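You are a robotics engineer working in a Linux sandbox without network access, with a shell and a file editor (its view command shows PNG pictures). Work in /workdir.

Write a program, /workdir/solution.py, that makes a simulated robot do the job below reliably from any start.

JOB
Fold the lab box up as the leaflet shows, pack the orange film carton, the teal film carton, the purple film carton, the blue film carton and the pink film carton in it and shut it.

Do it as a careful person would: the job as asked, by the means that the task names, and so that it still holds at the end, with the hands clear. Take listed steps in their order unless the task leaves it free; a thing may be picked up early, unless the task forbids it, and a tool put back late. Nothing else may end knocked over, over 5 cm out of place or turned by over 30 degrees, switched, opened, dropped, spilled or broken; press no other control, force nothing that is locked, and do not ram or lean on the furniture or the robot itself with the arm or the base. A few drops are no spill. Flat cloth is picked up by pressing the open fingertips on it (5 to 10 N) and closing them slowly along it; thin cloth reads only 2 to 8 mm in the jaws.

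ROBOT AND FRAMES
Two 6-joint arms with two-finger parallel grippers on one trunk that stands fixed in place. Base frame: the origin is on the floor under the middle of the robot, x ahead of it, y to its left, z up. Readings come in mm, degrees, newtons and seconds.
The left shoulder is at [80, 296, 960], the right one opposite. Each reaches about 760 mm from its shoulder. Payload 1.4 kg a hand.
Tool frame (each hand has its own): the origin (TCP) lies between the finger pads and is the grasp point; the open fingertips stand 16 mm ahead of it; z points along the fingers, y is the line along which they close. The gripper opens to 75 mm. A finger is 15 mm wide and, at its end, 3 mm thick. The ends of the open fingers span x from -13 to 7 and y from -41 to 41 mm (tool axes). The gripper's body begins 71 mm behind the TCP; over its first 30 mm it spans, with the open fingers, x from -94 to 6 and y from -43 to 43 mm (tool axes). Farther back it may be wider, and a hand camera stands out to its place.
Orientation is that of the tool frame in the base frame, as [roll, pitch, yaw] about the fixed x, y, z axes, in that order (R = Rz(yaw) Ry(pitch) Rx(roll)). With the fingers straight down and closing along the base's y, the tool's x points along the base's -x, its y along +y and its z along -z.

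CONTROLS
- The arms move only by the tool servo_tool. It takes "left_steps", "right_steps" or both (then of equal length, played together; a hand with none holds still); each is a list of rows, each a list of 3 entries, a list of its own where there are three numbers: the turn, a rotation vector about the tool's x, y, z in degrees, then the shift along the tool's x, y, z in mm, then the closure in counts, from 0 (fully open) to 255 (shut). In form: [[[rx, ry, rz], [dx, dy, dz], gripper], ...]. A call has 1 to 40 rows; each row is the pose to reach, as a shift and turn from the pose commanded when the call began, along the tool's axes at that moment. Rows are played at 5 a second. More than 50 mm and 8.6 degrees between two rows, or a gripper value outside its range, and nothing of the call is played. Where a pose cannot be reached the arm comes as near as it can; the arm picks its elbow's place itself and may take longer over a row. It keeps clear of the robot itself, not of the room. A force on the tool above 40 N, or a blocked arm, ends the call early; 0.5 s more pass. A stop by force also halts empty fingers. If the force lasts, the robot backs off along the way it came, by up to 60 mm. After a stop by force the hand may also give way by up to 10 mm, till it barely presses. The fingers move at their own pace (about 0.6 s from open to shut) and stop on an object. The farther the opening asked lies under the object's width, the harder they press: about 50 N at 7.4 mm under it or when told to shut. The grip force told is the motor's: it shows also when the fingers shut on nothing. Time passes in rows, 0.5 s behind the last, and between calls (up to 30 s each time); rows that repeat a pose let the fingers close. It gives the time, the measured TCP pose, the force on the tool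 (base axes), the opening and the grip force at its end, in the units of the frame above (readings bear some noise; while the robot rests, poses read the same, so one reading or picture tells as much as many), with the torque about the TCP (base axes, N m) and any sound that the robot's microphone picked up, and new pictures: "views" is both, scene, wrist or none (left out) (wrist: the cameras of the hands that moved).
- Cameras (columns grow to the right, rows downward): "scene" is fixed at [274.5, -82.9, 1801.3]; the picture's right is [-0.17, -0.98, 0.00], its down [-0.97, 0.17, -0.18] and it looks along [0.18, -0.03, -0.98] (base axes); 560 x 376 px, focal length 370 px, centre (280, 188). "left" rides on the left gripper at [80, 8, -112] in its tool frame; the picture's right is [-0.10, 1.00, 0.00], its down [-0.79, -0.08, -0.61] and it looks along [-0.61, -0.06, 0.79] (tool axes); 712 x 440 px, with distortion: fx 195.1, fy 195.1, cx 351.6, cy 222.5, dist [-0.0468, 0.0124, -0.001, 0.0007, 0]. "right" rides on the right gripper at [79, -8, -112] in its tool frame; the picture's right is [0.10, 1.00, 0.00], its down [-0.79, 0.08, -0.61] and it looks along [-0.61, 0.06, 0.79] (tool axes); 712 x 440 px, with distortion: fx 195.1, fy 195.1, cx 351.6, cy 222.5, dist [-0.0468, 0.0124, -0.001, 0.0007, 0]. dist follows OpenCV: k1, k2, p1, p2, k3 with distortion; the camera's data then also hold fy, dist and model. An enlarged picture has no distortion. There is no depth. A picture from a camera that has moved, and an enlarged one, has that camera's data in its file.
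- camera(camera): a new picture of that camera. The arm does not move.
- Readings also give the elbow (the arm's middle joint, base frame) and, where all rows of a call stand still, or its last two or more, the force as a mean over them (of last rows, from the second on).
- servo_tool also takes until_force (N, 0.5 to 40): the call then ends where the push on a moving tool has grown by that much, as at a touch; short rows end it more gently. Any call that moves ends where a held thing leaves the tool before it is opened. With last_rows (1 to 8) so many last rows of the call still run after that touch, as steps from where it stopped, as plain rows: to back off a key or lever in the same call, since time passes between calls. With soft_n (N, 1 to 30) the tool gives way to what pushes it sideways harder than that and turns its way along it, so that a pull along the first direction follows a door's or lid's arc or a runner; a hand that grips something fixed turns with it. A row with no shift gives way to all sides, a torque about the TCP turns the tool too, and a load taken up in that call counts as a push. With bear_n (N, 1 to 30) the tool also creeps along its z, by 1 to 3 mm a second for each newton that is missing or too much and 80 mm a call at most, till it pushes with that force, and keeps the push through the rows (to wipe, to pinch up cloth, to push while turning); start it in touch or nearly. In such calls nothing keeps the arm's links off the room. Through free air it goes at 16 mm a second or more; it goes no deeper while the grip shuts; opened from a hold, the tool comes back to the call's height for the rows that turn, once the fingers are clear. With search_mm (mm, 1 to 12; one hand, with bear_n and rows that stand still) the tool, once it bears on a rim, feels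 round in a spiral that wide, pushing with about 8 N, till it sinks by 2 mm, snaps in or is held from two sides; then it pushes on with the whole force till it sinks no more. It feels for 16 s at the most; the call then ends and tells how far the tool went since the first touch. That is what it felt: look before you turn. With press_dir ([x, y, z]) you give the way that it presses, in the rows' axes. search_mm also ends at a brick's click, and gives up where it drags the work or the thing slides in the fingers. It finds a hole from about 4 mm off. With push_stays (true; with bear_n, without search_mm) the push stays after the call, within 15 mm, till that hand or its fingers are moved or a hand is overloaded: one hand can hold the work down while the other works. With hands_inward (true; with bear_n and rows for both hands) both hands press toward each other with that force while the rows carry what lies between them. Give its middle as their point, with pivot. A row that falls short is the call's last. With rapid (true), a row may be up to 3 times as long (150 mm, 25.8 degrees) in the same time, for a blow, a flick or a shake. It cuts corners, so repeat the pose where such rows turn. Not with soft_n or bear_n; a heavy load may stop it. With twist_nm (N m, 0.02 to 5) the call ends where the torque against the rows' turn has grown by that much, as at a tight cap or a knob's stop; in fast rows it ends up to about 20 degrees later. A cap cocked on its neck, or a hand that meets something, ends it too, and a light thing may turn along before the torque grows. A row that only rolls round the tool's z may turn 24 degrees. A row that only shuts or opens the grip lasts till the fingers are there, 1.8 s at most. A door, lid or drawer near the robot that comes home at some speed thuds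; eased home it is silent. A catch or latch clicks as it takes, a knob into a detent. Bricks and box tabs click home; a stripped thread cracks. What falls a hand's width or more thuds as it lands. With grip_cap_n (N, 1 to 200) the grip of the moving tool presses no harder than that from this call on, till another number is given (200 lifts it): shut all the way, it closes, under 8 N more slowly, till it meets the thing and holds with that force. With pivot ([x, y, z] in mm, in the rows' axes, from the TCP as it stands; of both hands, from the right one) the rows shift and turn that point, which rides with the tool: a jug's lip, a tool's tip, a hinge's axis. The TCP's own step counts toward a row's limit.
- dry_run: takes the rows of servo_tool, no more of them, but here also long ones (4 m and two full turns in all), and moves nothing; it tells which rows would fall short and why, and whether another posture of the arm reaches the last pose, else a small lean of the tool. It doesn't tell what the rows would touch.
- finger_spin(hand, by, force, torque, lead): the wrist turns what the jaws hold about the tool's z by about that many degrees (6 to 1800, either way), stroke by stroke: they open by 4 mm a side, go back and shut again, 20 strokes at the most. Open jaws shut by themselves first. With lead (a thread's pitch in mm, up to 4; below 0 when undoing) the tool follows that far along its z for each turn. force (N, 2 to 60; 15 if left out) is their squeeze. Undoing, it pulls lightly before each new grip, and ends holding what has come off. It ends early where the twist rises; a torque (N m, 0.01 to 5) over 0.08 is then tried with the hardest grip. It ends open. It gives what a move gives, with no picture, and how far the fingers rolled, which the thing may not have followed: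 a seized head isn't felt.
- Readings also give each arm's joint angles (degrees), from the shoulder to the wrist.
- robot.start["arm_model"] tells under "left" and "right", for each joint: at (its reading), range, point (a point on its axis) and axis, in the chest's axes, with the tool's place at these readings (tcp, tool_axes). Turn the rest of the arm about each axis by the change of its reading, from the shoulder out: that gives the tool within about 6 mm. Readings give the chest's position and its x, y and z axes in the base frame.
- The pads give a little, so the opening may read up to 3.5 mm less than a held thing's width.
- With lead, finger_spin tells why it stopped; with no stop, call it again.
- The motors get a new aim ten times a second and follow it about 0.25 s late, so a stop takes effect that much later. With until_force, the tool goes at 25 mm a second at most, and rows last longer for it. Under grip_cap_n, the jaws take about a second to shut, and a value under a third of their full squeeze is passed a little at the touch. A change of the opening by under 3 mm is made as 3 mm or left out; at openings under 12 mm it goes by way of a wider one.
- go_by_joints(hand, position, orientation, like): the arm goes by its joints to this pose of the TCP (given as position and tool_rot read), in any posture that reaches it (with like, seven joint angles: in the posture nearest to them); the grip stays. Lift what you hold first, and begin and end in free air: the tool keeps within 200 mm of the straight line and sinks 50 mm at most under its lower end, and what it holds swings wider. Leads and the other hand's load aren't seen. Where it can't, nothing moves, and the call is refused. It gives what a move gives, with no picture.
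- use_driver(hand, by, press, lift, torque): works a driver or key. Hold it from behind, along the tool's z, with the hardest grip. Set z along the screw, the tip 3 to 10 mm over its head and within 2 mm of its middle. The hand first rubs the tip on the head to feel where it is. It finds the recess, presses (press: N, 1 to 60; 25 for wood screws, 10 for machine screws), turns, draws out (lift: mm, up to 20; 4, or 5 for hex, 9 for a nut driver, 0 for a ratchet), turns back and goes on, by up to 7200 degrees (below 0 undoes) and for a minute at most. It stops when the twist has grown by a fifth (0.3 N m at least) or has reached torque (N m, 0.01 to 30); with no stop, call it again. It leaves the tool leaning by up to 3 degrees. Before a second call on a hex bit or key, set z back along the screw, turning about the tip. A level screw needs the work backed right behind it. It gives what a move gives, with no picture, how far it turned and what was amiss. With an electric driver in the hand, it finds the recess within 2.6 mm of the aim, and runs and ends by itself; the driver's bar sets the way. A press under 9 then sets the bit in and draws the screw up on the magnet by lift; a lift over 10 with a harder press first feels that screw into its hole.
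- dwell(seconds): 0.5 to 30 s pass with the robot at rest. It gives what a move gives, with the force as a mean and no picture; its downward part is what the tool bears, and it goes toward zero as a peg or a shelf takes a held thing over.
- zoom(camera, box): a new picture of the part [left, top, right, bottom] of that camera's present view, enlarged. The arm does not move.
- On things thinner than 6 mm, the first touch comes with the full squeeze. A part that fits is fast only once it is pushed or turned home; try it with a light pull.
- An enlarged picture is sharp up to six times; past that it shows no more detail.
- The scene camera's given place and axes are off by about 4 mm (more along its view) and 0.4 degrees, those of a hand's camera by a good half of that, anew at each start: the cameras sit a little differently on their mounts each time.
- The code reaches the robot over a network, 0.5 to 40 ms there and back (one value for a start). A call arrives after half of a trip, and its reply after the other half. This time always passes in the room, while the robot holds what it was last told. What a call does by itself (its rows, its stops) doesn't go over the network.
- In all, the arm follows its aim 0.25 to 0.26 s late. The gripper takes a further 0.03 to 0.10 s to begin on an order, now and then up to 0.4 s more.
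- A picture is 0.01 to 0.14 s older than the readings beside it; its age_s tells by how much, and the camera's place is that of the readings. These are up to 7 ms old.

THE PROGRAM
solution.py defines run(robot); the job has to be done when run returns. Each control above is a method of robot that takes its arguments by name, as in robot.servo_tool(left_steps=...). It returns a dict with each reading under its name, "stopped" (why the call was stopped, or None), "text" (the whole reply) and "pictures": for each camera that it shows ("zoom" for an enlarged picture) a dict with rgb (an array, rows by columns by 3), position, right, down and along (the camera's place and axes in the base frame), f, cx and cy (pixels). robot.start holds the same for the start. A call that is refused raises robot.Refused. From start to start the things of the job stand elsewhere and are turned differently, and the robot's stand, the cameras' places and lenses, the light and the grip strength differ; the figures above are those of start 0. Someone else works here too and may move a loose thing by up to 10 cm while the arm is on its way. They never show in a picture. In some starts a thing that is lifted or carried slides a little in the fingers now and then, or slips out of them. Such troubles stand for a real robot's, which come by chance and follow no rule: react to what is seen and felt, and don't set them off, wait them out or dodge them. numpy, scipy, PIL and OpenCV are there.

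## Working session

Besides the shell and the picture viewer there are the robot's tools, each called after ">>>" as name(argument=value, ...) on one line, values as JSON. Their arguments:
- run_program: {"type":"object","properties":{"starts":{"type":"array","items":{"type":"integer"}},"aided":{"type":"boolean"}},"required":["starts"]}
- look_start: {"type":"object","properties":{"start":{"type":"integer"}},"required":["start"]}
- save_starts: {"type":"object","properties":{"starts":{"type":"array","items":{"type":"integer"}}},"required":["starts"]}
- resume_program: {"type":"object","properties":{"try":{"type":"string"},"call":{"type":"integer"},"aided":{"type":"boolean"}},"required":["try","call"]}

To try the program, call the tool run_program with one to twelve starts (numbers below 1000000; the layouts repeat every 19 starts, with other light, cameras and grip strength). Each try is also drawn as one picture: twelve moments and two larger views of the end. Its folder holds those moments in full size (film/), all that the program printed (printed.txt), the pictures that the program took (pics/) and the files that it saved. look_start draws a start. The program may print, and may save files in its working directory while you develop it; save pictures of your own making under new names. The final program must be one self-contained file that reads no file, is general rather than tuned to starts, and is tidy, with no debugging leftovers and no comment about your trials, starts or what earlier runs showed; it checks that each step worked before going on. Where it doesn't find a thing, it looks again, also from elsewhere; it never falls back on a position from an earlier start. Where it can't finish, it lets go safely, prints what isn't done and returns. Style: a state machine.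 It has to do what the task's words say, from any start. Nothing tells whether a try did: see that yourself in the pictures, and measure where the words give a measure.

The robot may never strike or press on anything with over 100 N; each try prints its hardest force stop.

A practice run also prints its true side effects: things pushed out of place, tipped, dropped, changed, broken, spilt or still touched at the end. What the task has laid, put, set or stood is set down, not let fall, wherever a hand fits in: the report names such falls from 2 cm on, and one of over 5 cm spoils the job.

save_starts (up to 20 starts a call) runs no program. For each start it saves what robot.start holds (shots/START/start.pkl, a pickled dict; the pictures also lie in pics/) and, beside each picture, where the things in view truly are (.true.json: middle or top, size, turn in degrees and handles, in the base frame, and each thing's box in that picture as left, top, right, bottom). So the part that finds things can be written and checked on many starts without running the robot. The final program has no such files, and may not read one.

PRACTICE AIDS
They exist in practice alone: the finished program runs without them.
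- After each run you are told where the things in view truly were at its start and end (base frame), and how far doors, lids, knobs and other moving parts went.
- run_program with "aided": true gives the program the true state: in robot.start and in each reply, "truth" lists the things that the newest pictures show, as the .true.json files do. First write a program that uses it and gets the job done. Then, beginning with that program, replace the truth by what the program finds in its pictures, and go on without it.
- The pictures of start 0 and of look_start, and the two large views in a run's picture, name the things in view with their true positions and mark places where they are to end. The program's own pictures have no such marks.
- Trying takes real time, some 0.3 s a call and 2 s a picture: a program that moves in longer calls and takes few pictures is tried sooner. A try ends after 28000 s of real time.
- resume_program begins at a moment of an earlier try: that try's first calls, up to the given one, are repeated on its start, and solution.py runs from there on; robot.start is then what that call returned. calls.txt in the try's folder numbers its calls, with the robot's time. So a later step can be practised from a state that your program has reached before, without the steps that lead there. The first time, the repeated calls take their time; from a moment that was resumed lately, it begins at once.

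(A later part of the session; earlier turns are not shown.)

```bash
cd /workdir && ./lg
```

```text
== runs/083_start5
# roll_front_wall 381 t=834
0+-0 o68.1 F0 y122| 0+-0 o53.6 F2 y121| 1+0 o53.3 F20 y122| 10+10 o50.7 F7 y120| 15+14 o50.3 F6 y119|
  look 403 l  1.00 149  rim 2/1
1+-0 o67.7 F0 y121| 1+-0 o53.3 F3 y122| 1+0 o52.5 F16 y123| 10+10 o52.2 F12 y120| 15+15 o51.4 F9 y118|
  look 422 l  1.00 146  rim 2/1
1+-0 o67.7 F0 y122| 1+-0 o53.6 F4 y122| 1+0 o53.3 F21 y123| 10+10 o51.1 F10 y121| 15+15 o50.3 F8 y119|
  look 441 l  1.00 147  rim 2/1
1+-0 o67.7 F0 y122| 1+-0 o53.3 F1 y122| 1+0 o52.5 F16 y123| 10+10 o52.2 F12 y120| 15+15 o51.4 F9 y119|
  look 460 l  1.00 146  rim 2/1
1+-0 o67.3 F0 y122| 1+-0 o52.9 F0 y122| 1+0 o52.2 F13 y123| 10+10 o51.4 F9 y120| 15+14 o51.1 F6 y119|
  look 479 l  1.00 144  rim 2/2
2+-1 o67.7 F0 y123| 2+-1 o52.9 F3 y122| 2+-1 o52.5 F15 y123| 12+9 o51.8 F12 y120| 17+14 o51.4 F9 y119|
  look 498 l  1.00 145  rim 4/4
4+-1 o66.6 F0 y122| 4+-1 o52.5 F0 y123| 6+0 o51.8 F16 y124| 16+11 o51.1 F10 y121| 22+14 o50.3 F8 y119|
  look 517 l  1.00 141  rim 8/8
TROUBLE 517 the rim does not come up roll_front_wall>lift
END 518 t=1068 rim 8 FFE 86 FS 89 NFE 90 NS 81 FBE 82 NBE 84
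```

```bash
cd /workdir && ls && wc -l src/*.py && cat mk && cat lg && cat src/x2.py
```

```text
__pycache__
lg
mk
pics
runs
shots
solution.py
src
start0
tools
view
   122 src/a_geom.py
   126 src/b_model.py
    41 src/c_picture.py
    34 src/d_tips.py
   108 src/dev0.py
    48 src/dev1.py
     6 src/e1.py
    22 src/e2.py
    13 src/e3.py
    26 src/e4.py
    18 src/e5.py
     4 src/e6.py
    12 src/e7.py
    19 src/e8.py
   149 src/e_fit.py
   188 src/f_motion.py
   177 src/g_sight.py
    64 src/h_cartons.py
   327 src/k_fold.py
   208 src/m_pack.py
    16 src/s1.py
   268 src/x1.py
     9 src/x2.py
   225 src/z_job.py
  2230 total
#!/bin/bash
# ./mk 'STOP="x";FROM="074_start5@100"' [extra.py]
cd /workdir; cat src/[a-z]_*.py src/dev0.py src/dev1.py > solution.py; echo "$1" >> solution.py; [ -n "$2" ] && cat src/$2.py >> solution.py; python3 -m py_compile solution.py
#!/bin/bash
cd /workdir; n=$(ls runs | tail -1 | cut -c1-3); for d in runs/${1:-$n}_*; do echo "== $d"; cat $d/log.txt; done
FROM="082_start5@380";STOP="square_back_ears"
trace("roll_front>go",["front","rim","inner"])
_l=log;OUT=[]
def log(*a):
    if 'follow' not in where(): _l(*a)
def _a(g,r,*a,**k):
    if a[-1].force[2]<-20: S.camera(camera='left');B=inverse(S.true('lab box'));OUT.append('%.0f+%.0f o%.1f F%.0f y%.0f|'%(S.ang['rim'],S.ang['inner'],g.arm.opening,g.arm.grip,apply(B@g.arm.pose,g.arm.aim.at)[1]))
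    elif OUT: _l(*OUT);OUT.clear()
wrapm(PanelGrip,'move',_a)
```

```bash
cd /workdir && cat src/k_fold.py
```

```text
# ---------------------------------------------------------------- folding

class PanelGrip:
    """A hand that straddles a flat panel: the inner fingertip by its crease, the outer one at its edge.
    The frame stands on the table under the crease, with x towards the edge. A lean is towards -x."""

    PRESS = 25

    def __init__(self, rig, hand, frame, length, yaw):
        self.rig, self.hand, self.frame, self.length, self.yaw = rig, hand, frame, length, yaw
        self.arm, self.x = rig.arms[hand], -8.0

    def aim(self, lean, opening, press=0, up=0, width=None):
        at = (0, np.sign(self.yaw) * ((width or opening) / 2 + 1.5), TIP[2])
        return Aim(self.frame, (self.x, 0, CARD + up), rot("y", -lean) @ rot("z", self.yaw), opening, at, (0, 0, -press))

    def move(self, *aims, **options):
        self.rig.move(self.hand, *aims, **options)

    def stroke(self, angle, most):
        """Pinch the panel, which rests at `angle`, and roll over the inner tip, so that the outer one lifts the edge."""
        span, lean = self.length * np.cos(np.radians(angle + 6)), -3 if angle < 5 else -1.5
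        wide, opening = span + 16, span + 1
        self.rig.travel(self.hand, self.aim(-3, wide, up=self.length))
        self.move(self.aim(-3, wide, up=8), self.aim(-3, wide, 4, up=-2), self.aim(-3, wide, 10),
                  self.aim(lean, wide, self.PRESS), pace=7)
        self.x = -6.0
        try:
            self.move(*[self.aim(lean, opening + gap, self.PRESS) for gap in (10.5, 7, 3.5, 0, 0)])
            if self.arm.grip < (9 if angle < 7 else 20):
                opening -= 3.2
                self.move(*[self.aim(lean + 1, opening, self.PRESS)] * 2)
            for lean, seconds in ((15, 3), (24, 7)) if angle < 7 else ((22, 3), (most, 8)):
                self.move(self.aim(lean, opening, self.PRESS, width=span), pace=2.4)
                self.rig.wait(seconds)
            self.move(self.aim(lean, opening + 5, 6))
        except Trouble:
            lean = np.degrees(np.arcsin((inverse(self.frame) @ self.arm.pose)[0, 2]))
        self.move(self.aim(lean, span + 12), self.aim(lean, wide, up=12), self.aim(0, wide, up=12))


def about(angle, below, above):
    return angle - below, angle + above


class Folder:
    """The moves that fold the box. Places are in the box's frame."""

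    # For each hand: where it looks from, as place, lean and yaw.
    VIEWS = {"left": {"tray": ((0, 100, 90), 15, -90), "near side": ((-50, 70, 85), 20, -15), "far side": ((75, 90, 85), 15, -95),
                      "rim": ((40, 150, 80), 30, 0), "lid": ((0, 20, 110), 25, -40)},
             "right": {"tray": ((0, -100, 90), 15, -90), "near side": ((-50, -70, 85), 20, -15), "far side": ((60, -90, 85), 15, -95),
                       "near wing": ((-45, -240, 80), 25, -15), "far wing": ((65, -230, 85), 20, -95), "flap": ((30, -290, 70), 35, 0)}}
    # For each panel that is lifted off the table: its length, the place along the crease and the hand's yaw.
    FLAT = {"side": (47.7, 0, -90), "wing": (39.1, -212, 90), "flap": (39.1, -10, 0), "rim": (52.2, -12, 0)}
    # For each panel that is laid over: the place along the crease, the right hand's lean, yaw and pitch, and its last push.
    LAYING = {"far side": (-15, 20, 65, 0, 13), "near side": (-33, 24, -90, -2, 9), "flap": (-10, 20, 0, 0, 4),
              "near wing": (-212, 20, 62, 0, 6), "far wing": (-212, 20, 50, 0, 6)}

    def __init__(self, rig, sight):
        self.rig, self.sight = rig, sight

    def angle(self, name):
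        return self.sight.angles[name]

    def aim(self, hand, place, lean=0, yaw=0, opening=0, at=TIP, force=(0, 0, 0)):
        return Aim(self.sight.box, place, tilt(hand, lean, yaw), opening, at, force)

    def crease(self, name, along):
        _, point, axis, _ = PANELS[name]
        outward = np.degrees(np.arctan2(axis[0], -axis[1]))
        return self.sight.box @ pose(rot("z", outward), (*(point + along * np.abs(axis)), 0)), outward

    def inspect(self, hand, view, loose=None, moved=3.0):
        """Look at the box; if that fails, again from farther off."""
        place, lean, yaw = self.VIEWS[hand][view]
        for up, turn in ((0, 0), (40, 25), (90, 0)):
            self.rig.travel(hand, self.aim(hand, np.add(place, (0, 0, up)), lean, yaw + turn))
            if self.sight.look(hand, loose, moved):
                return
        raise Trouble("the box is not to be seen")

    def hold(self, hand, place, lean, yaw, force=20):
        """Pin the box to the table with shut fingers."""
        def above(up, press=0):
            return self.aim(hand, np.add(place, (0, 0, up)), lean, yaw, force=(0, 0, -press))

        self.rig.travel(hand, above(70))
        self.sight.look(hand)
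        self.rig.move(hand, above(70), above(12), pace=15)
        self.rig.move(hand, above(-2, 4), above(0, force), above(0, force), pace=6)

    def slide(self, x, y, tolerance=7):
        """Slide the blank over the table under two fingertips. Returns False if it no longer lay where it had been."""
        rig, goal, along = self.rig, on_table(x, y), {"left": 95, "right": -115}

        def finger(hand, s, up=0, press=0, pull=0):
            spot = (np.clip(330 - apply(start, (0, along[hand], 0))[0], 10, 75), along[hand], 1 + up)
            way = unit(apply(goal, spot) - apply(start, spot) + 1e-6)
            return Aim(np.eye(4), apply(blend(start, goal, s), spot), tilt(hand, 20, -70), 0, force=pull * way - (0, 0, press))

        for _ in range(10):
            start = self.sight.box
            if np.abs((start - goal)[:2, 3]).max() < tolerance and abs(yaw_of(start)) < tolerance / 2.3:
                return True
            for hand in sorted(HANDS, key=lambda hand: abs(rig.arms[hand].pose[1, 3] - start[1, 3])):
                rig.travel(hand, finger(hand, 0, 60))
            self.sight.look("left")
            if np.linalg.norm((self.sight.box - start)[:2, 3]) > 15:
                return False
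            rig.move_together({hand: [finger(hand, 0, 12), finger(hand, 0, 0, 6),
                                      *[finger(hand, s, 0, 7, 4) for s in (0, 0.25, 0.5, 0.75, 1, 1)],
                                      finger(hand, 1, 0, 6), finger(hand, 1, 30)] for hand in HANDS}, pace=6)
            self.sight.state[PLACE] = x, y, 0
            rig.rest("right")
            self.inspect("left", "rim", moved=25)
        raise Trouble("the blank does not slide")

    def carry(self, x, y):
        """Move the tray by its front wall."""
        def grip(frame, z, opening):
            return Aim(frame, (0, 73, z), np.eye(3), opening)

        goal = on_table(x, y)
        self.rig.rest("right")
        for _ in range(4):
            self.inspect("left", "rim", moved=6)
            box = self.sight.box
            if np.linalg.norm((box - goal)[:2, 3]) < 9 and abs(yaw_of(box)) < 3:
                return
            self.rig.travel("left", grip(box, 70, 35))
            self.rig.move("left", grip(box, 15, 35), *[grip(box, 15, 0)] * 5, pace=12)
            self.rig.move("left", grip(box, 17, 0), grip(goal, 17, 0), grip(goal, 15, 0), pace=8)
            self.sight.state[PLACE] = x, y, 0
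            self.rig.set_jaws("left", 35)
        raise Trouble("the tray could not be moved")

    def lift(self, hand, name, least=30, most=35):
        """Work a flat panel up, stroke by stroke, till a fingertip fits under it."""
        length, along, yaw = self.FLAT[name.split()[-1]]
        for _ in range(7):
            if self.angle(name) > least:
                return
            frame, outward = self.crease(name, along)
            PanelGrip(self.rig, hand, frame, length, wrap(yaw - outward)).stroke(max(self.angle(name), 0), most)
            self.inspect(hand, name, {name: about(self.angle(name), 6, 30)})
        raise Trouble(f"the {name} does not come up")

    def lay_over(self, name, top):
        """Get the right hand under a lifted panel and lay it over to `top` degrees for a while."""
        length, (along, *posture, press) = self.FLAT[name.split()[-1]][0], self.LAYING[name]
        frame, outward = self.crease(name, along)
        turn = rot("z", -outward) @ tilt("right", *posture)

        def low(x, z, push=0):
            return Aim(frame, (x, 0, z), turn, 0, force=(-push, 0, 0))

        def on(angle, push=0, up=0):
            place = rot("y", -angle) @ (length - 10, 0, -1.5) + (4 * np.sin(np.radians(angle)), 0, 1.5 + up)
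            return Aim(frame, place, turn, 0, force=rot("y", -angle) @ (0, 0, push))

        edge = length * np.cos(np.radians(min(self.angle(name), 80)))
        self.rig.travel("right", low(edge + 20, 60))
        under = [low(edge + 20, 8), low(edge + 6, 8, 2), low(length * 0.55, 16, 4)]
        self.rig.move("right", *(under if self.angle(name) < 60 else [on(50)]),
                      *[on(angle, np.interp(angle, (110, 140), (3, press))) for angle in np.linspace(80, top, 14)], pace=5)
        self.rig.wait(12)
        self.rig.move("right", on(top - 10), on(top * 0.75), on(top * 0.6, up=3), on(top * 0.45, up=3),
                      on(top * 0.3, up=15), pace=8)
        self.inspect("right", name, {name: (self.angle(name) - 10, 115), **{ear: (-45, 4) for ear in carried_by(name)[1:]}})

    def set_crease(self, name, least, top, bend):
        """A crease keeps about two thirds of its fold: bend(name, top) ever farther till it rests at `least` or more."""
        for _ in range(4):
            before = self.angle(name)
            if before >= least:
                return
            bend(name, top)
            if self.angle(name) > least - 30:
                top += np.clip((least + 3 - self.angle(name)) / 0.65, 5, 18)
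            if least - 6 < self.angle(name) < before + 1:
                return
        if self.angle(name) < least - 6:
            raise Trouble(f"the {name} springs back to {self.angle(name):.0f} degrees")

    def swing_ear(self, name, top):
        """Push an ear round to `top` degrees for a while."""
        side, hand = PANELS[name][0], "left" if "front" in name else "right"
        spot = np.sign(PANELS[name][3][0]) * (110, EAR_Y + 38)

        def on(angle, push=0, up=0):
            ear = panel_poses({side: self.angle(side), name: angle})[name]
            return self.aim(hand, apply(ear, (*spot, 0)) + (0, 0, up), 15, 65, 0, (7, 0, 16), ear[:3, 2] * push)

        first = self.angle(name) - 45
        self.rig.travel(hand, on(first, up=45))
        self.rig.move(hand, *[on(angle, max(angle, 0) / 60 * (angle > first)) for angle in np.linspace(first, top, 14)], pace=12)
        self.rig.wait(9)
        self.rig.move(hand, *[on(angle) for angle in np.linspace(top, 40, 8)], pace=15)
        self.inspect(hand, "tray", {side: about(self.angle(side), 24, 12), name: (first + 35, 116)})

    def nudge_side(self, name, top):
        """Push a side that has sagged outward a little past upright."""
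        def at(x, z=36):
            return self.aim("left", (np.sign(PANELS[name][1][0]) * x, 30, z), 25, 70)

        pushed = at(HALF_X + 3 - 36 * np.tan(np.radians(min(top, 120) - 90)))
        self.rig.travel("left", at(115, 70))
        self.rig.move("left", at(115), pushed, pushed, at(105), pace=7)
        self.inspect("left", "tray", {name: (60, 105)})

    def roll_front(self):
        """Raise the front wall, fold its inner half over the ears and press the tabs into the floor.
        Returns whether they were heard to click."""
        def rolling(y, z, lean, opening, inward, down):
            return self.aim("left", (-34, y, z), lean, 0, opening, (0, -opening / 2, 16), (0, -inward, -down))

        def astride(z, opening, down=0, lean=0):
            return self.aim("left", (-34, 71, z), lean, opening=opening, force=(0, 0, -down))

        def go(aims, **options):
            """A panel that snaps away from a finger stops both arms; then take the work up again."""
            try:
                self.rig.move("left", *aims, pace=4, **options)
            except Trouble:
                self.rig.move_together({"left": aims[-1:], "right": [holding]}, pace=4)

        def follow(*way):
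            for a, b in zip(np.array(way, float), way[1:]):
                count = int(max(np.linalg.norm((b - a)[:2]) / 6, abs(b - a)[3] / 4, 1))
                go([rolling(*point) for point in np.linspace(a, b, count + 1)])

        holding, clicks = self.rig.arms["right"].aim, self.rig.clicks
        self.rig.travel("left", rolling(192, 30, 45, 0, 0, 0))
        follow((192, 2, 45, 0, 0, 1), (165, 2, 45, 0, 1, 1), (146, 35, 45, 0, 1, -1), (124, 66, 35, 0, 2, -1),
               (84, 80, 28, 42, 2, 0), (58, 71, 28, 42, 2, 4), (47, 54, 24, 42, 0, 8), (46, 36, 12, 40, -1, 8),
               (50, 22, 0, 32, -2, 6), (58, 20, 0, 22, 0, 4))
        for cap, down in ((12, 12), (16, 18), (22, 22), (30, 24), (30, 24)):
            go([astride(22, 0)] * 4 + [astride(22, 0, -4, 7)] * 2 + [astride(22, 0, -2)] * 2, grip_cap_n=cap)
            go([astride(22, 0, down)] * 3 + [astride(22, 0)])
            if self.rig.clicks > clicks:
                break
        go([astride(20, 22)] * 3, grip_cap_n=200)
        self.rig.set_jaws("left", 40)
        return self.rig.clicks > clicks

    def bend_back_wall(self, name, top):
        """Pinch the near wing, lift the lid by it and stand the back wall up for a while."""
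        def wing(back, lid, opening, up=0, push=0):
            frame = self.sight.box @ panel_poses({"back": back, "lid": lid - back})["lid"]
            return Aim(frame, (-76, -185, 15 + up), tilt("right", 48, -90), opening, force=rot("x", lid - back) @ (0, 0, push))

        back, lid = self.angle("back"), self.angle("back") + self.angle("lid")
        self.hold("left", (35, 15, CARD), 38, -45, 28)
        self.rig.travel("right", wing(back, lid, 24, up=55))
        self.rig.move("right", wing(back, lid, 24), *[wing(back, lid, 0)] * 4, pace=10)
        if not 1 < self.rig.arms["right"].opening < 8:
            raise Trouble("the wing was missed")
        self.rig.move("right", *[wing(back, angle, 0) for angle in np.linspace(lid, 60, 7)], pace=8)
        self.rig.move("right", *[wing(angle, 60, 0, push=5) for angle in np.linspace(back, min(top, 100), 7)[1:]], pace=5)
        self.rig.wait(10)
        self.rig.move("right", wing(70, 60, 0), wing(45, 60, 0), pace=6)
        self.rig.rest("left")
        self.rig.move("right", *[wing(45, 60, 24)] * 3, wing(45, 60, 24, up=40), pace=10)
        self.rig.move("right", Aim.of(shift(-35, 0, 0) @ self.rig.arms["right"].aim.pose, 24),
                      self.aim("right", (-110, -230, 160), 10, -60))
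        self.rig.rest("right", OVER_LID)
        self.sight.expect({"lid": 0})
        self.inspect("left", "lid", {"back": (0, 70), "lid": (-15, 30)})

    def on_lid(self, back, lid, lean, opening, push=0, pull=0, off=0):
        """The right hand with its upper fingertip on the lid; the lower one backs the back wall up."""
        panel = panel_poses({"back": back, "lid": lid})["lid"]
        return self.aim("right", apply(panel, (0, -184.3, -1 - off)), lean, 0, opening, (0, opening / 2 + 1.5, 16),
                        panel[:3, :3] @ (0, -pull, push))

    def bring_lid_over(self):
        """Swing the lid up and over till it stands ajar. Returns the lid angle at which the right hand aims."""
        self.hold("left", (0, 68, 49), 45, 0, 18)
        self.rig.travel("right", self.aim("right", (0, -310, 100), 50), OVER_LID)
        self.rig.move("right", self.aim("right", (0, -275, 55), 55), self.on_lid(self.angle("back"), 0, 55, 0, off=15), pace=15)
        way = np.array([(55, 8, 55, 0, 0, 0), (80, 18, 50, 40, 1, 0), (90, 30, 45, 74, 2, 1), (90, 45, 42, 74, 4, 2),
                        (90, 60, 39, 74, 5, 1)], float)
        self.rig.move("right", *[self.on_lid(*point) for a, b in zip(way, way[1:]) for point in np.linspace(a, b, 9)], pace=6)
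        self.rig.move("left", self.aim("left", (0, 68, 49), 45), self.aim("left", (0, 72, 62), 45),
                      self.aim("left", (0, 115, 75), 35), pace=10)
        self.rig.travel("left", self.aim("left", (0, 125, 85), 35))
        self.sight.expect({"back": 90})
        aimed = 60
        for _ in range(5):
            if not self.sight.look("left", {"lid": (30, 85), "flap": about(self.angle("flap"), 12, 12)}):
                raise Trouble("the lid is not to be seen")
            if self.angle("lid") > 62:
                break
            aimed += 0.8 * (65 - self.angle("lid"))
            self.rig.move("right", self.on_lid(90, aimed, 39, 74, 5, 1), pace=4)
        self.rig.move("right", self.on_lid(90, aimed, 39, 74))
        return aimed

    def tuck_flap(self, aimed):
        """Bend the flap in with a fingertip and lower the lid till the flap is behind the front wall."""
        def tip(y, z):
            return self.aim("left", (0, y, z), 25, 0, 50, (0, 25, 16))

        def on_flap(lid, flap, push=0):
            panel = panel_poses({"back": 90, "lid": lid, "flap": flap})["flap"]
            return self.aim("left", apply(panel, (0, -293, -2)), 25, 0, 50, (0, 25, 16), panel[:3, 2] * push)

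        lid = self.angle("lid")
        self.rig.move("left", tip(150, 95), tip(110, 110))
        self.rig.move("left", on_flap(lid, 30), on_flap(lid, 70), on_flap(lid, 90, 2), on_flap(lid, 115, 4), pace=3)
        self.sight.look("left", {"lid": (55, 90), "flap": (50, 125)})
        self.rig.move_together({"left": [on_flap(79, 115, 4)], "right": [self.on_lid(90, aimed + 80 - lid, 37, 74, 3, 1)]}, pace=3)
        self.sight.look("left", {"lid": (55, 90), "flap": (50, 125)})
        self.rig.move("left", tip(66, 58), tip(100, 80), tip(150, 90), pace=6)
        self.sight.look("left", {"lid": (55, 98), "flap": (30, 125)})

    def press_lid(self):
        self.rig.move("right", self.on_lid(90, 90, 28, 74, 7), pace=3)
        self.rig.wait(10)
        self.rig.move("right", self.on_lid(90, 90, 28, 74), self.on_lid(90, 90, 20, 74, off=10),
                      self.on_lid(90, 90, 20, 74, off=80), pace=5)


OVER_LID = 190
```

```bash
cd /workdir && cat src/z_job.py
```

```text
# ---------------------------------------------------------------- the job, as a state machine

BLANK_AT, TRAY_AT, LID_AT, FAR_WING_AT, PACK_AT = (346, 45), (370, 40), (360, 100), (325, 100), (345, 20)
# Where the box and the hands come lower than a carton's top while the box is folded, as x and y ranges.
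WORK_AREAS = (((150, 505), (-265, 230)), ((150, 538), (-80, 60)), ((230, 420), (230, 360)), ((150, 300), (-380, 0)))
OPEN_BOX = {"floor": 0, "back": 35, "lid": 0, "flap": 60}   # the creases that are not square while it is packed


class Job:
    """Each state does one step, checks it and names the next state. After trouble it is entered anew."""

    def __init__(self, robot):
        self.rig = Rig(robot)
        self.sight = Sight(self.rig)
        self.folder, self.packer = Folder(self.rig, self.sight), Packer(self.rig, self.sight)

    def run(self, state="survey"):
        troubles = 0
        while state != "done":
            try:
                state, troubles = getattr(self, state)(), 0
            except Trouble as trouble:
                troubles += 1
                self.withdraw()
                if troubles == 3:
                    print(f"Not done: '{state.replace('_', ' ')}' and all that follows it, because {trouble}.")
                    return
        print("The box is folded, packed and shut.")

    def withdraw(self):
        """Let go of the box and take both hands away."""
        for hand in sorted(HANDS, key=lambda hand: -self.rig.arms[hand].aim.force[2]):
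            arm = self.rig.arms[hand]
            for _ in range(3):
                try:
                    self.rig.move(hand, *[Aim.of(arm.pose, arm.opening + 14 * (arm.opening > 1))] * 4, grip_cap_n=200)
                    self.rig.rest(hand, self.packer.clear_height())
                    break
                except Trouble:
                    continue

    def survey(self):
        """Find the blank and the cartons, and learn each arm's errors from views of the blank."""
        rig, sight, views = self.rig, self.sight, []
        for hand in HANDS:
            rig.jump(hand, pose(DOWN, (300, 300 * SIDE[hand], 980)))
        for hand in HANDS:
            overview, *others = self.packer.survey_aims(hand)
            for aim in (overview, *others):
                rig.travel(hand, aim)
                if sight.look(hand, moved=0, turned_by=180):
                    views.append(sight.last)
                    break
            else:
                raise Trouble("the blank is not to be seen")
            self.measure_mount(hand)
            closer = [Aim(np.eye(4), np.multiply(place, (1, SIDE[hand], 1)), tilt(hand, *turn), WIDEST) for place, turn in (
                ((390, 70, 830), (0, -75)), ((350, 170, 850), (40, 0)), ((340, 110, 860), (15, 60)), ((330, 110, 880), (0, -20, 30)))]
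            for aim in closer + others:
                rig.travel(hand, aim)
                if sight.look(hand, moved=0):
                    views.append(sight.last)
            rig.rest(hand)
        views = [(view, sight.redone(view, state)) for view, state in views]
        for name in CARTONS:
            self.packer.cartons[name] = find_carton([(view.picture, view.camera(state)) for view, state in views], name)
            if self.packer.cartons[name] is None:
                self.packer.search([name])
        self.packer.table = TableMap(views, panel_corners(sight.state), [corners_of(*item) for item in self.packer.cartons.items()])
        return "clear_space"

    def measure_mount(self, hand):
        """Find the camera's place on the hand from its view of the fingertips over the card."""
        arm, found = self.rig.arms[hand], []
        for along in ((90, 60, 20) if hand == "left" else (-190, -150, -60)):
            x, y, _ = apply(self.sight.box, (20, along, 0))
            T = Aim(np.eye(4), (max(x - 45, 290), y, TABLE + 65), np.eye(3), WIDEST).pose
            self.rig.travel(hand, Aim.of(raised(hand, T, 0), WIDEST), 60)
            picture = Picture(self.rig.call("zoom", camera=hand, box=[275, 155, 430, 250])["pictures"]["zoom"])
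            mount = mount_from_fingertips(picture, arm.mount, WIDEST)
            if mount is not None and np.linalg.norm(mount - arm.mount) < 10:
                found.append(mount)
        if found:
            arm.mount = np.median(found, axis=0)

    def blank_on_its_way(self):
        steps = np.repeat([self.sight.state], 8, axis=0)
        steps[:, PLACE] = np.linspace(self.sight.state[PLACE], (*BLANK_AT, 0), 8)
        return footprint([np.vstack(panel_corners(state)) for state in steps])

    def clear_space(self):
        """Move the cartons that lie where the box is to be folded, and those that it would put out of reach.
        A carton for which its hand finds no room is laid in the middle, for the other hand."""
        packer, open_box = self.packer, self.sight.state.copy()
        open_box[PLACE], open_box[ANGLES] = (*PACK_AT, 0), [OPEN_BOX.get(name, 90) for name in PANELS]
        barred = footprint([list(product(*area)) for area in WORK_AREAS]) | widened(self.blank_on_its_way(), 10)
        middle = footprint([list(product((300, 450), (-80, 80)))])
        for _ in range(25):
            in_the_way = [name for name, T in packer.cartons.items() if (footprint([corners_of(name, T)]) & barred).any()]
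            awkward = [name for name, T in packer.cartons.items() if not packer.handy(name, open_box)(T)]
            for name, cells in [*product(in_the_way, [widened(barred, 8)]), *product(in_the_way, [~middle]),
                                *product(awkward, [widened(barred, 8)])]:
                plan = packer.plan_move(name, cells, open_box)
                if plan:
                    packer.move(name, *plan)
                    break
            else:
                if in_the_way:
                    break
                return "place_blank"
        raise Trouble("there is no room to fold the box")

    def place_blank(self):
        return "lift_sides" if self.folder.slide(*BLANK_AT) else "clear_space"

    def lift_sides(self):
        self.rig.rest("right")
        self.folder.inspect("left", "tray")
        for name in ("far side", "near side"):
            self.folder.lift("left", name)
        return "fold_sides"

    def fold_sides(self):
        folder = self.folder
        for name, place, pinned in (("far side", BLANK_AT, (-8, 50, CARD)), ("near side", TRAY_AT, (25, 58, CARD))):
            if folder.angle(name) < 80:
                folder.slide(*place, tolerance=12)
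                self.rig.rest("right")
                folder.hold("left", pinned, 36, -90, 25)
                folder.set_crease(name, 85, 156, folder.lay_over)
        return "fold_ears"

    def fold_ears(self):
        folder = self.folder
        for hand, holder, end in (("right", "left", "back"), ("left", "right", "front")):
            self.rig.rest(hand)
            folder.hold(holder, (-4, 50 * SIDE[holder], CARD), 33, -90)
            for name, top in ((f"far {end} ear", 130), (f"near {end} ear", 138)):
                folder.set_crease(name, 78, top, folder.swing_ear)
        for name in ("far side", "near side"):
            folder.set_crease(name, 82, 106, folder.nudge_side)
        return "roll_front_wall"

    def roll_front_wall(self):
        folder = self.folder
        if not self.rig.arms["right"].aim.force.any():
            folder.hold("right", (-4, -50, CARD), 33, -90)
        folder.inspect("left", "rim")
        folder.lift("left", "rim", 11, 27)
        if not folder.roll_front():
            raise Trouble("the tabs did not click")
        self.sight.expect({"front": 90, "rim": 88, "inner": 92, "far side": 90, "near side": 90,
                           "far front ear": 90, "near front ear": 90}, 1)
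        folder.inspect("left", "rim")
        return "square_back_ears"

    def square_back_ears(self):
        """The sides are firm now. The back wall can rise only if the ears are out of its way."""
        folder, ears = self.folder, ("far back ear", "near back ear")
        self.rig.rest("left")
        self.rig.rest("right")
        folder.hold("left", (0, 68, 49), 45, 0, 18)
        folder.inspect("right", "tray", {name: about(folder.angle(name), 20, 20) for name in ears})
        for name, top in zip(ears, (133, 142)):
            folder.set_crease(name, 86, top, folder.swing_ear)
        return "crease_lid"

    def crease_lid(self):
        """Crease the flap and the wings while the lid still lies on the table."""
        folder = self.folder
        for place, panels in ((LID_AT, [("flap", 58, 112), ("near wing", 87, 152)]), (FAR_WING_AT, [("far wing", 87, 150)])):
            if all(folder.angle(name) > least - 6 for name, least, *_ in panels):
                continue
            folder.carry(*place)
            self.rig.rest("left")
            folder.inspect("right", "flap")
            for name, *_ in panels:
                folder.lift("right", name)
            self.rig.rest("right")
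            folder.hold("left", (0, -150, CARD), 35, -20)
            for panel in panels:
                folder.set_crease(*panel, folder.lay_over)
        return "raise_back_wall"

    def raise_back_wall(self):
        self.folder.carry(*PACK_AT)
        self.folder.inspect("right", "near wing")
        self.rig.rest("right")
        self.folder.set_crease("back", 25, 90, self.folder.bend_back_wall)
        return "pack"

    def pack(self):
        packer, moves = self.packer, []
        for _ in range(30):
            left = [name for name in CARTONS if name not in packer.packed]
            if not left:
                return "shut"
            due = [name for name in left if CARTONS[name][0] == CARTONS[left[0]][0]]
            barred = widened(footprint(panel_corners(self.sight.state)), 30)
            options = [(packer.pack, name, packer.plan_packing) for name in due]
            options += [(packer.move, name, lambda name: packer.plan_move(name, barred, self.sight.state))
                        for name in sorted(left, key=moves.count)]
            for act, name, planner in options:
                plan = planner(name)
                if plan:
                    act(name, *plan)
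                    moves.append(name)
                    break
        raise Trouble("a carton is out of reach")

    def shut(self):
        folder = self.folder
        self.rig.rest("right", OVER_LID)
        folder.tuck_flap(folder.bring_lid_over())
        folder.press_lid()
        self.rig.rest("right")
        folder.inspect("left", "rim", {"lid": (30, 98)})
        self.rig.rest("left")
        return "done"


def run(robot):
    Job(robot).run()
```

```bash
cd /workdir && cat src/f_motion.py src/g_sight.py
```

```text
# ---------------------------------------------------------------- moving the soft arms

STIFFNESS = np.array([80, 80, 80, 10, 10, 10.0])          # N m per radian
STICTION = np.array([0.42, 1.05, 0.78, 0.6, 0.62, 0.6])   # degrees by which a joint trails its command
SAG = np.array([0, 0.17, 0.11, 0.03, 0, 0])
TIP = (0, 0, 16)
WIDEST = 75


class Trouble(Exception):
    """A step did not go as it should."""


def tilt(hand, lean=0.0, yaw=0.0, pitch=0.0):
    """A turn from straight down, mirrored for the right hand. A lean points the fingers towards
    the other hand's side, a pitch points them ahead."""
    return rot("y", -pitch) @ rot("x", -lean * SIDE[hand]) @ rot("z", yaw * SIDE[hand])


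class Aim:
    """Where a hand is to be: its point `at` on `place` of a frame, turned from straight down by `turn`,
    with the fingers at `opening` and that point pushing with `force`."""

    def __init__(self, frame, place, turn, opening, at=TIP, force=(0, 0, 0)):
        rotation = frame[:3, :3] @ turn @ DOWN
        self.at, self.opening = np.array(at, float), opening
        self.pose = pose(rotation, apply(frame, place) - rotation @ self.at)
        self.force = frame[:3, :3] @ np.array(force, float)

    @staticmethod
    def of(T, opening, at=TIP, force=(0, 0, 0)):
        return Aim(np.eye(4), apply(T, at), T[:3, :3] @ DOWN, opening, at, force)

    def rows_from(self, start, pace):
        way = np.linalg.norm(apply(self.pose, self.at) - apply(start.pose, self.at))
        turn = np.linalg.norm(turn_of(start.pose[:3, :3].T @ self.pose[:3, :3]))
        push = np.abs(self.force - start.force) / (1.5, 1.5, 6)
        return int(np.ceil(max(1, way / pace, turn / min(pace / 2, 8), *push) - 0.01))

    def part_from(self, start, s):
        pivot = shift(*self.at)
        T = blend(start.pose @ pivot, self.pose @ pivot, s) @ inverse(pivot)
        return Aim.of(T, self.opening, (1 - s) * start.at + s * self.at, (1 - s) * start.force + s * self.force)


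def raised(hand, T, height):
    """A pose lifted till the fingertips are that high over the table, and drawn in till the arm reaches it."""
    T = shift(0, 0, max(TABLE + height - apply(T, TIP)[2], 0)) @ T
    inward = unit((arm_base(hand) - T[:3, 3]) * (1, 1, 0))
    poses = (shift(*(inward * way)) @ T for way in range(0, 200, 4))
    return next((U for U in poses if joints_for(hand, U)[1] > 2), T)


class Arm:
    def __init__(self, hand, reply):
        self.hand = hand
        self.error = np.zeros(6)     # true joint angles less the read ones
        self.heading = np.zeros(6)   # the way each joint last went
        self.read(reply)
        self.forget_command()
        self.mount = inverse(self.reading) @ Picture(reply["pictures"][hand]).place

    def read(self, reply):
        def get(name):
            return reply[f"{self.hand}_{name}"]
        self.reading = pose(Rotation.from_euler("xyz", get("tool_rot"), degrees=True).as_matrix(), get("position"))
        self.joints = np.delete(get("joint angles"), 2)
        self.joints = self.joints + droop(self.hand, self.joints)
        self.opening, self.grip, self.force = get("opening"), get("grip_force"), np.array(get("contact_force"))

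    @property
    def pose(self):
        return forward(self.hand, self.joints + self.error)

    def forget_command(self):
        self.command, self.aim = self.reading, Aim.of(self.pose, self.opening)

    def commands(self, aims):
        """The poses to command so that friction, sag and load leave the hand at these aims."""
        last = self.joints
        for aim in aims:
            q = joints_for(self.hand, aim.pose)[0] - self.error
            self.heading = np.clip(self.heading + (q - last) / 0.03, -1, 1)
            T, points, axes = chain(self.hand, q)
            torque = np.cross(axes, apply(T, aim.at) - points) @ aim.force / 1000
            lead = STICTION * self.heading - SAG - droop(self.hand, q) + np.degrees(torque / STIFFNESS)
            last = q
            yield forward(self.hand, np.clip(q + lead, JOINT_RANGE[:, 0] + 1.5, JOINT_RANGE[:, 1] - 1.5))


class Rig:
    """The robot's controls, in terms of aims."""

    def __init__(self, robot):
        self.robot, self.clicks = robot, 0
        self.arms = {hand: Arm(hand, robot.start) for hand in HANDS}

    def call(self, control, **arguments):
        try:
            reply = getattr(self.robot, control)(**arguments)
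        except self.robot.Refused as refusal:
            raise Trouble(f"{control} was refused: {refusal}")
        if "left_position" in reply:
            self.clicks += sum(line.count("click") for line in reply["text"].splitlines() if line.startswith("heard"))
            for arm in self.arms.values():
                arm.read(reply)
        return reply

    def jump(self, hand, T):
        """Go through free air by the joints. This also sets the commanded pose, which drifts, anew."""
        angles = Rotation.from_matrix(T[:3, :3]).as_euler("xyz", degrees=True)
        reply = self.call("go_by_joints", hand=hand, position=T[:3, 3].tolist(), orientation=angles.tolist())
        self.arms[hand].forget_command()
        if reply["stopped"]:
            raise Trouble(reply["stopped"])
        self.arms[hand].command = T

    def travel(self, hand, aim, height=90):
        """Rise to a height over the table, swing across and come down on an aim in free air."""
        arm = self.arms[hand]
        start, end = (raised(hand, a.pose, height) for a in (arm.aim, aim))
        first, last = (joints_for(hand, T)[0] for T in (start, end))
        swing = [forward(hand, q) for q in np.linspace(first, last, int(np.linalg.norm(last - first) / 6) + 2)]
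        if arm.aim.force.any():
            self.move(hand, Aim.of(arm.aim.pose, arm.aim.opening))
        self.move(hand, Aim.of(start, arm.aim.opening), *[Aim.of(T, aim.opening) for T in swing[1:]], aim, pace=30)
        self.jump(hand, arm.command)
        arm.aim = aim

    def rest(self, hand, height=90):
        aim = Aim(np.eye(4), (320, 300 * SIDE[hand], TABLE + 190), np.eye(3), 40)
        if not np.allclose(aim.pose, self.arms[hand].aim.pose, atol=0.5):
            self.travel(hand, aim, height)

    def set_jaws(self, hand, opening, rows=4, **options):
        aim = self.arms[hand].aim
        self.move(hand, *[Aim.of(aim.pose, opening, aim.at, aim.force)] * rows, **options)

    def move(self, hand, *aims, pace=25, **options):
        self.move_together({hand: aims}, pace, **options)

    def move_together(self, paths, pace=25, **options):
        """Lead hands through equally many aims, by at most `pace` mm a row."""
        dense, last = {hand: [] for hand in paths}, {hand: self.arms[hand].aim for hand in paths}
        for aims in zip(*paths.values()):
            count = max(aim.rows_from(last[hand], pace) for hand, aim in zip(paths, aims))
            for hand, aim in zip(paths, aims):
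                dense[hand] += [aim.part_from(last[hand], (k + 1) / count) for k in range(count)]
                last[hand] = aim
        poses = {hand: [self.arms[hand].command, *self.arms[hand].commands(dense[hand])] for hand in paths}
        rows = []
        for k, aims in enumerate(zip(*dense.values())):
            steps = [inverse(p[k]) @ p[k + 1] for p in poses.values()]
            count = 1 + int(max(max(np.linalg.norm(D[:3, 3]) / 48, np.linalg.norm(turn_of(D[:3, :3])) / 8.4)
                                for D in steps))
            rows += [{hand: (blend(poses[hand][k], poses[hand][k + 1], (i + 1) / count), aim)
                      for hand, aim in zip(paths, aims)} for i in range(count)]
        for first in range(0, len(rows), 40):
            self.play(rows[first:first + 40], options)

    def play(self, rows, options):
        steps = {}
        for hand in rows[0]:
            origin = inverse(self.arms[hand].command)
            steps[hand + "_steps"] = [
                [turn_of((origin @ T)[:3, :3]).tolist(), (origin @ T)[:3, 3].tolist(),
                 int(np.clip(round(255 * (1 - aim.opening / WIDEST)), 0, 255))]
                for T, aim in (row[hand] for row in rows)]
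        reply = self.call("servo_tool", **steps, **options)
        for hand, (T, aim) in rows[-1].items():
            self.arms[hand].command, self.arms[hand].aim = T, aim
        if reply["stopped"]:
            for arm in self.arms.values():
                arm.forget_command()
            raise Trouble(reply["stopped"])
        for hand, (T, aim) in rows[-1].items():
            if f"{hand} hand out of reach" in reply["text"]:
                self.arms[hand].forget_command()
                if np.linalg.norm((self.arms[hand].pose - aim.pose)[:3, 3]) > 20:
                    raise Trouble("a pose was out of reach")

    def wait(self, seconds):
        self.call("dwell", seconds=seconds)

    def picture(self, camera):
        return Picture(self.call("camera", camera=camera)["pictures"][camera])


# ---------------------------------------------------------------- top views of the table

CELL = 4.0
GRID = np.dstack(np.broadcast_arrays(*np.meshgrid(np.arange(100, 760, CELL), np.arange(-520, 560, CELL)), TABLE))


def top_view(view, state):
    """For each cell of the table's grid: its pixel in a view, and whether the view shows it."""
    camera = view.camera(state)
    pixels = view.picture.project(apply(inverse(camera), GRID))
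    shown = view.picture.holds(pixels) & (unit(GRID - camera[:3, 3])[..., 2] < -0.3)
    shown[shown] = first_hit(view.hands(state), camera[:3, 3], GRID[shown]) > 1
    return pixels, shown


def footprint(shapes, corner=GRID[0, 0], size=GRID.shape[:2]):
    """The cells under the convex hulls of sets of points."""
    cells = np.zeros(size, np.uint8)
    for points in shapes:
        cv2.fillConvexPoly(cells, cv2.convexHull(np.int32(np.round((np.array(points)[:, :2] - corner[:2]) / CELL))), 1)
    return cells > 0


def widened(cells, distance):
    return cv2.distanceTransform(np.uint8(~cells), cv2.DIST_L2, 5) * CELL <= distance


def seek_box(view, state, yaws):
    """x, y and yaw at which the box best covers the warm colours of a top view."""
    pixels, shown = top_view(view, state)
    warmth, eye = sample(view.features[..., 0].copy(), pixels), view.camera(state)[:3, 3]
    card = np.float32(shown * (np.clip((warmth - np.percentile(warmth[shown], 25)) / 0.12, 0, 1) - 0.5))
    found, trial = [], state.copy()
    for yaw in yaws:
        trial[PLACE][2] = yaw
        shadows = [eye + (corners - eye) * (TABLE - eye[2]) / np.minimum(corners[:, 2:] - eye[2], -20)
                   for corners in panel_corners(trial)]
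        shape = footprint(shadows, state[PLACE] - 100 * CELL, (201, 201))
        pattern = np.float32(shape - 2.0 * (widened(shape, 24) & ~widened(shape, 5)))
        match = cv2.filter2D(card, -1, pattern, borderType=cv2.BORDER_CONSTANT)
        found.append((match.max(), *GRID.reshape(-1, 3)[match.argmax(), :2], yaw))
    return max(found)[1:]


class TableMap:
    """Where the table's top is free, and points on what else stands there, such as the boards at its back."""

    BOARD_SLOPE = np.tan(np.radians(62))

    def __init__(self, views, blank, cartons):
        """`blank` and `cartons` list the corners of what is known to lie on the table."""
        contrast, count = np.zeros((2, *GRID.shape[:2]))
        solids = np.array([solid(corners, 9) for corners in cartons])
        for view, state in views:
            pixels, shown = top_view(view, state)
            shown[shown] = first_hit(solids, view.camera(state)[:3, 3], GRID[shown]) > 1
            shown = ~widened(~shown | footprint(blank), 12)
            light = np.log(sample(cv2.GaussianBlur(view.picture.rgb, (0, 0), 0.8), pixels) + 8)
            contrast += shown * cv2.morphologyEx(light, cv2.MORPH_GRADIENT, np.ones((3, 3))).max(-1)
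            count += shown
        self.seen, self.edges = count > 0, contrast > 0.11 * count
        x, y = GRID[..., 0], GRID[..., 1]
        rightmost = np.vstack(cartons)[:, 1].min()
        off_right, off_near = self.past_line(-y, x - 500, 250, -rightmost - 15), self.past_line(-x, y, 300, -300)
        off = (y < rightmost if off_right is None else off_right > 0) | (x < 250 if off_near is None else off_near > 0)
        heights = np.zeros_like(x)
        for middle in range(-300, 450, 60):
            past = self.past_line(x, y - middle, 120, 530)
            if past is not None:
                board = (past > 0) & (np.abs(y - middle) < 120)
                foot = binary_opening((self.edges & (np.abs(past - CELL) < 2 * CELL)).any(1), np.ones(9))[:, None]
                off, heights = off | board, np.maximum(heights, board * foot * (past - CELL) * self.BOARD_SLOPE)
        clutter = (contrast > 0.4 * count + 0.2) & ~widened(off, 20) & ~widened(footprint(blank + cartons), 35)
        self.free = ~widened(off, 6) & ~widened(clutter, 14) & (x > 245)
        heights = np.maximum(heights, 70 * ~widened(~clutter, 12))
        self.obstacles = np.dstack([x, y, TABLE + heights])[::2, ::2][((heights > 0) & (heights < 330))[::2, ::2]]

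    def past_line(self, outward, along, span, start):
        """How far each cell lies past the first straight edge that runs across `outward`; None without one."""
        lines = []
        for slope in np.linspace(-0.12, 0.12, 17):
            past = outward + slope * along - start
            cells = self.seen & (np.abs(along) < span) & (past > 0)
            steps = np.int32(past[cells] / CELL)
            shares = np.bincount(steps, self.edges[cells]) / np.maximum(np.bincount(steps), span / CELL)
            lines += [(step - 10 * shares[step], slope, step) for step in np.flatnonzero(shares > 0.75)]
        if not lines:
            return None
        _, slope, step = min(lines)
        return outward + slope * along - start - step * CELL


# ---------------------------------------------------------------- keeping track of the box

PLAY_SPREAD = np.array([0.15, 0.15, 0.2, 0.4, 0.4, 0.4])


class Sight:
    """What is known of the box and of the arms' errors: a Kalman filter on the hand cameras' pictures."""

    def __init__(self, rig):
        self.rig = rig
        self.state = np.zeros(ANGLES.stop)
        self.covariance = np.diag(np.r_[np.tile(np.r_[[3] * 6, PLAY_SPREAD], 2), 99, 99, 30, [0.05] * len(PANELS)] ** 2)
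        self.postures = {hand: arm.joints for hand, arm in rig.arms.items()}

    @property
    def box(self):
        return on_table(*self.state[PLACE])

    @property
    def angles(self):
        return dict(zip(PANELS, self.state[ANGLES]))

    def doubt(self, part, spread):
        index = np.arange(ANGLES.stop)[part]
        self.covariance[index, index] += np.square(spread)

    def expect(self, angles, spread=3.0):
        for name, angle in angles.items():
            self.state[ANGLE[name]] = angle
            self.covariance[ANGLE[name]] = self.covariance[:, ANGLE[name]] = 0
            self.doubt(ANGLE[name], spread)

    def view(self, hand):
        """Take a picture. What was learnt about the play in another posture fades."""
        view = BoxView(self.rig.picture(hand), hand, self.rig.arms)
        joints, play = self.rig.arms[hand].joints, PLAY[hand]
        kept = 0.85 * np.exp(-np.linalg.norm(joints - self.postures[hand]) / 60)
        self.postures[hand] = joints
        self.state[play] *= kept
        self.covariance[play] *= kept
        self.covariance[:, play] *= kept
        self.doubt(play, PLAY_SPREAD * np.sqrt(1 - kept ** 2))
        return view

    def fit(self, view, prior, moved, loose):
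        """First the panels whose angles are known, then each loose one, then all together."""
        covariance = self.covariance.copy()
        covariance[PLACE, PLACE] += np.diag([moved, moved, moved / 3]) ** 2
        weight, firm = np.linalg.inv(covariance), ~CARRIES[[PANEL_NAMES.index(name) for name in loose]].any(0)
        unsure = max(moved, 10 * covariance[OFFSET[view.hand], OFFSET[view.hand]].max() ** 0.5) > 9
        state = view.refine(prior, prior, weight, (30, 18) * bool(unsure) + (9, 4.5, 2.5), firm)[0]
        for name, (low, high) in loose.items():
            state = view.sweep(state, name, low, high)
        state, information = view.refine(state, prior, weight, (2.5, 1.5))
        return (*view.agreement(state), state, information)

    def look(self, hand, loose=None, moved=3.0, turned_by=30):
        """Fit the box to a new picture. `loose` gives the range of each crease that was worked on, `moved` how far
        the box may have gone. If it is not about there, it is sought all over the table.
        Returns the view, or None if it does not show the box."""
        view, loose = self.view(hand), loose or {}
        for name, (low, high) in loose.items():
            self.expect({name: (low + high) / 2}, (high - low) / 2)
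        fits = [self.fit(view, self.state, moved, loose)]
        if fits[0][0] < 0.7:
            elsewhere = self.state.copy()
            elsewhere[PLACE] = seek_box(view, elsewhere, elsewhere[PLACE][2] + np.arange(-turned_by, turned_by + 1, 5))
            fits.append(self.fit(view, elsewhere, 60, loose))
        share, count, state, information = max(fits, key=lambda fit: fit[0])
        self.last = view, state
        if share < 0.55 or count < 20:
            return None
        self.state, self.covariance = state, np.linalg.inv(information)
        self.rig.arms[hand].error = state[OFFSET[hand]] + 0.6 * state[PLAY[hand]]
        return view

    def redone(self, view, state):
        """An earlier fit of the box at rest, with the arm's errors changed so that the box lies where it is now known to."""
        camera = self.box @ inverse(on_table(*state[PLACE])) @ view.camera(state)
        state = self.state.copy()
        state[PLAY[view.hand]] = (joints_for(view.hand, camera @ inverse(view.mount))[0]
                                  - view.postures[view.hand][0] - state[OFFSET[view.hand]])
        return state
```

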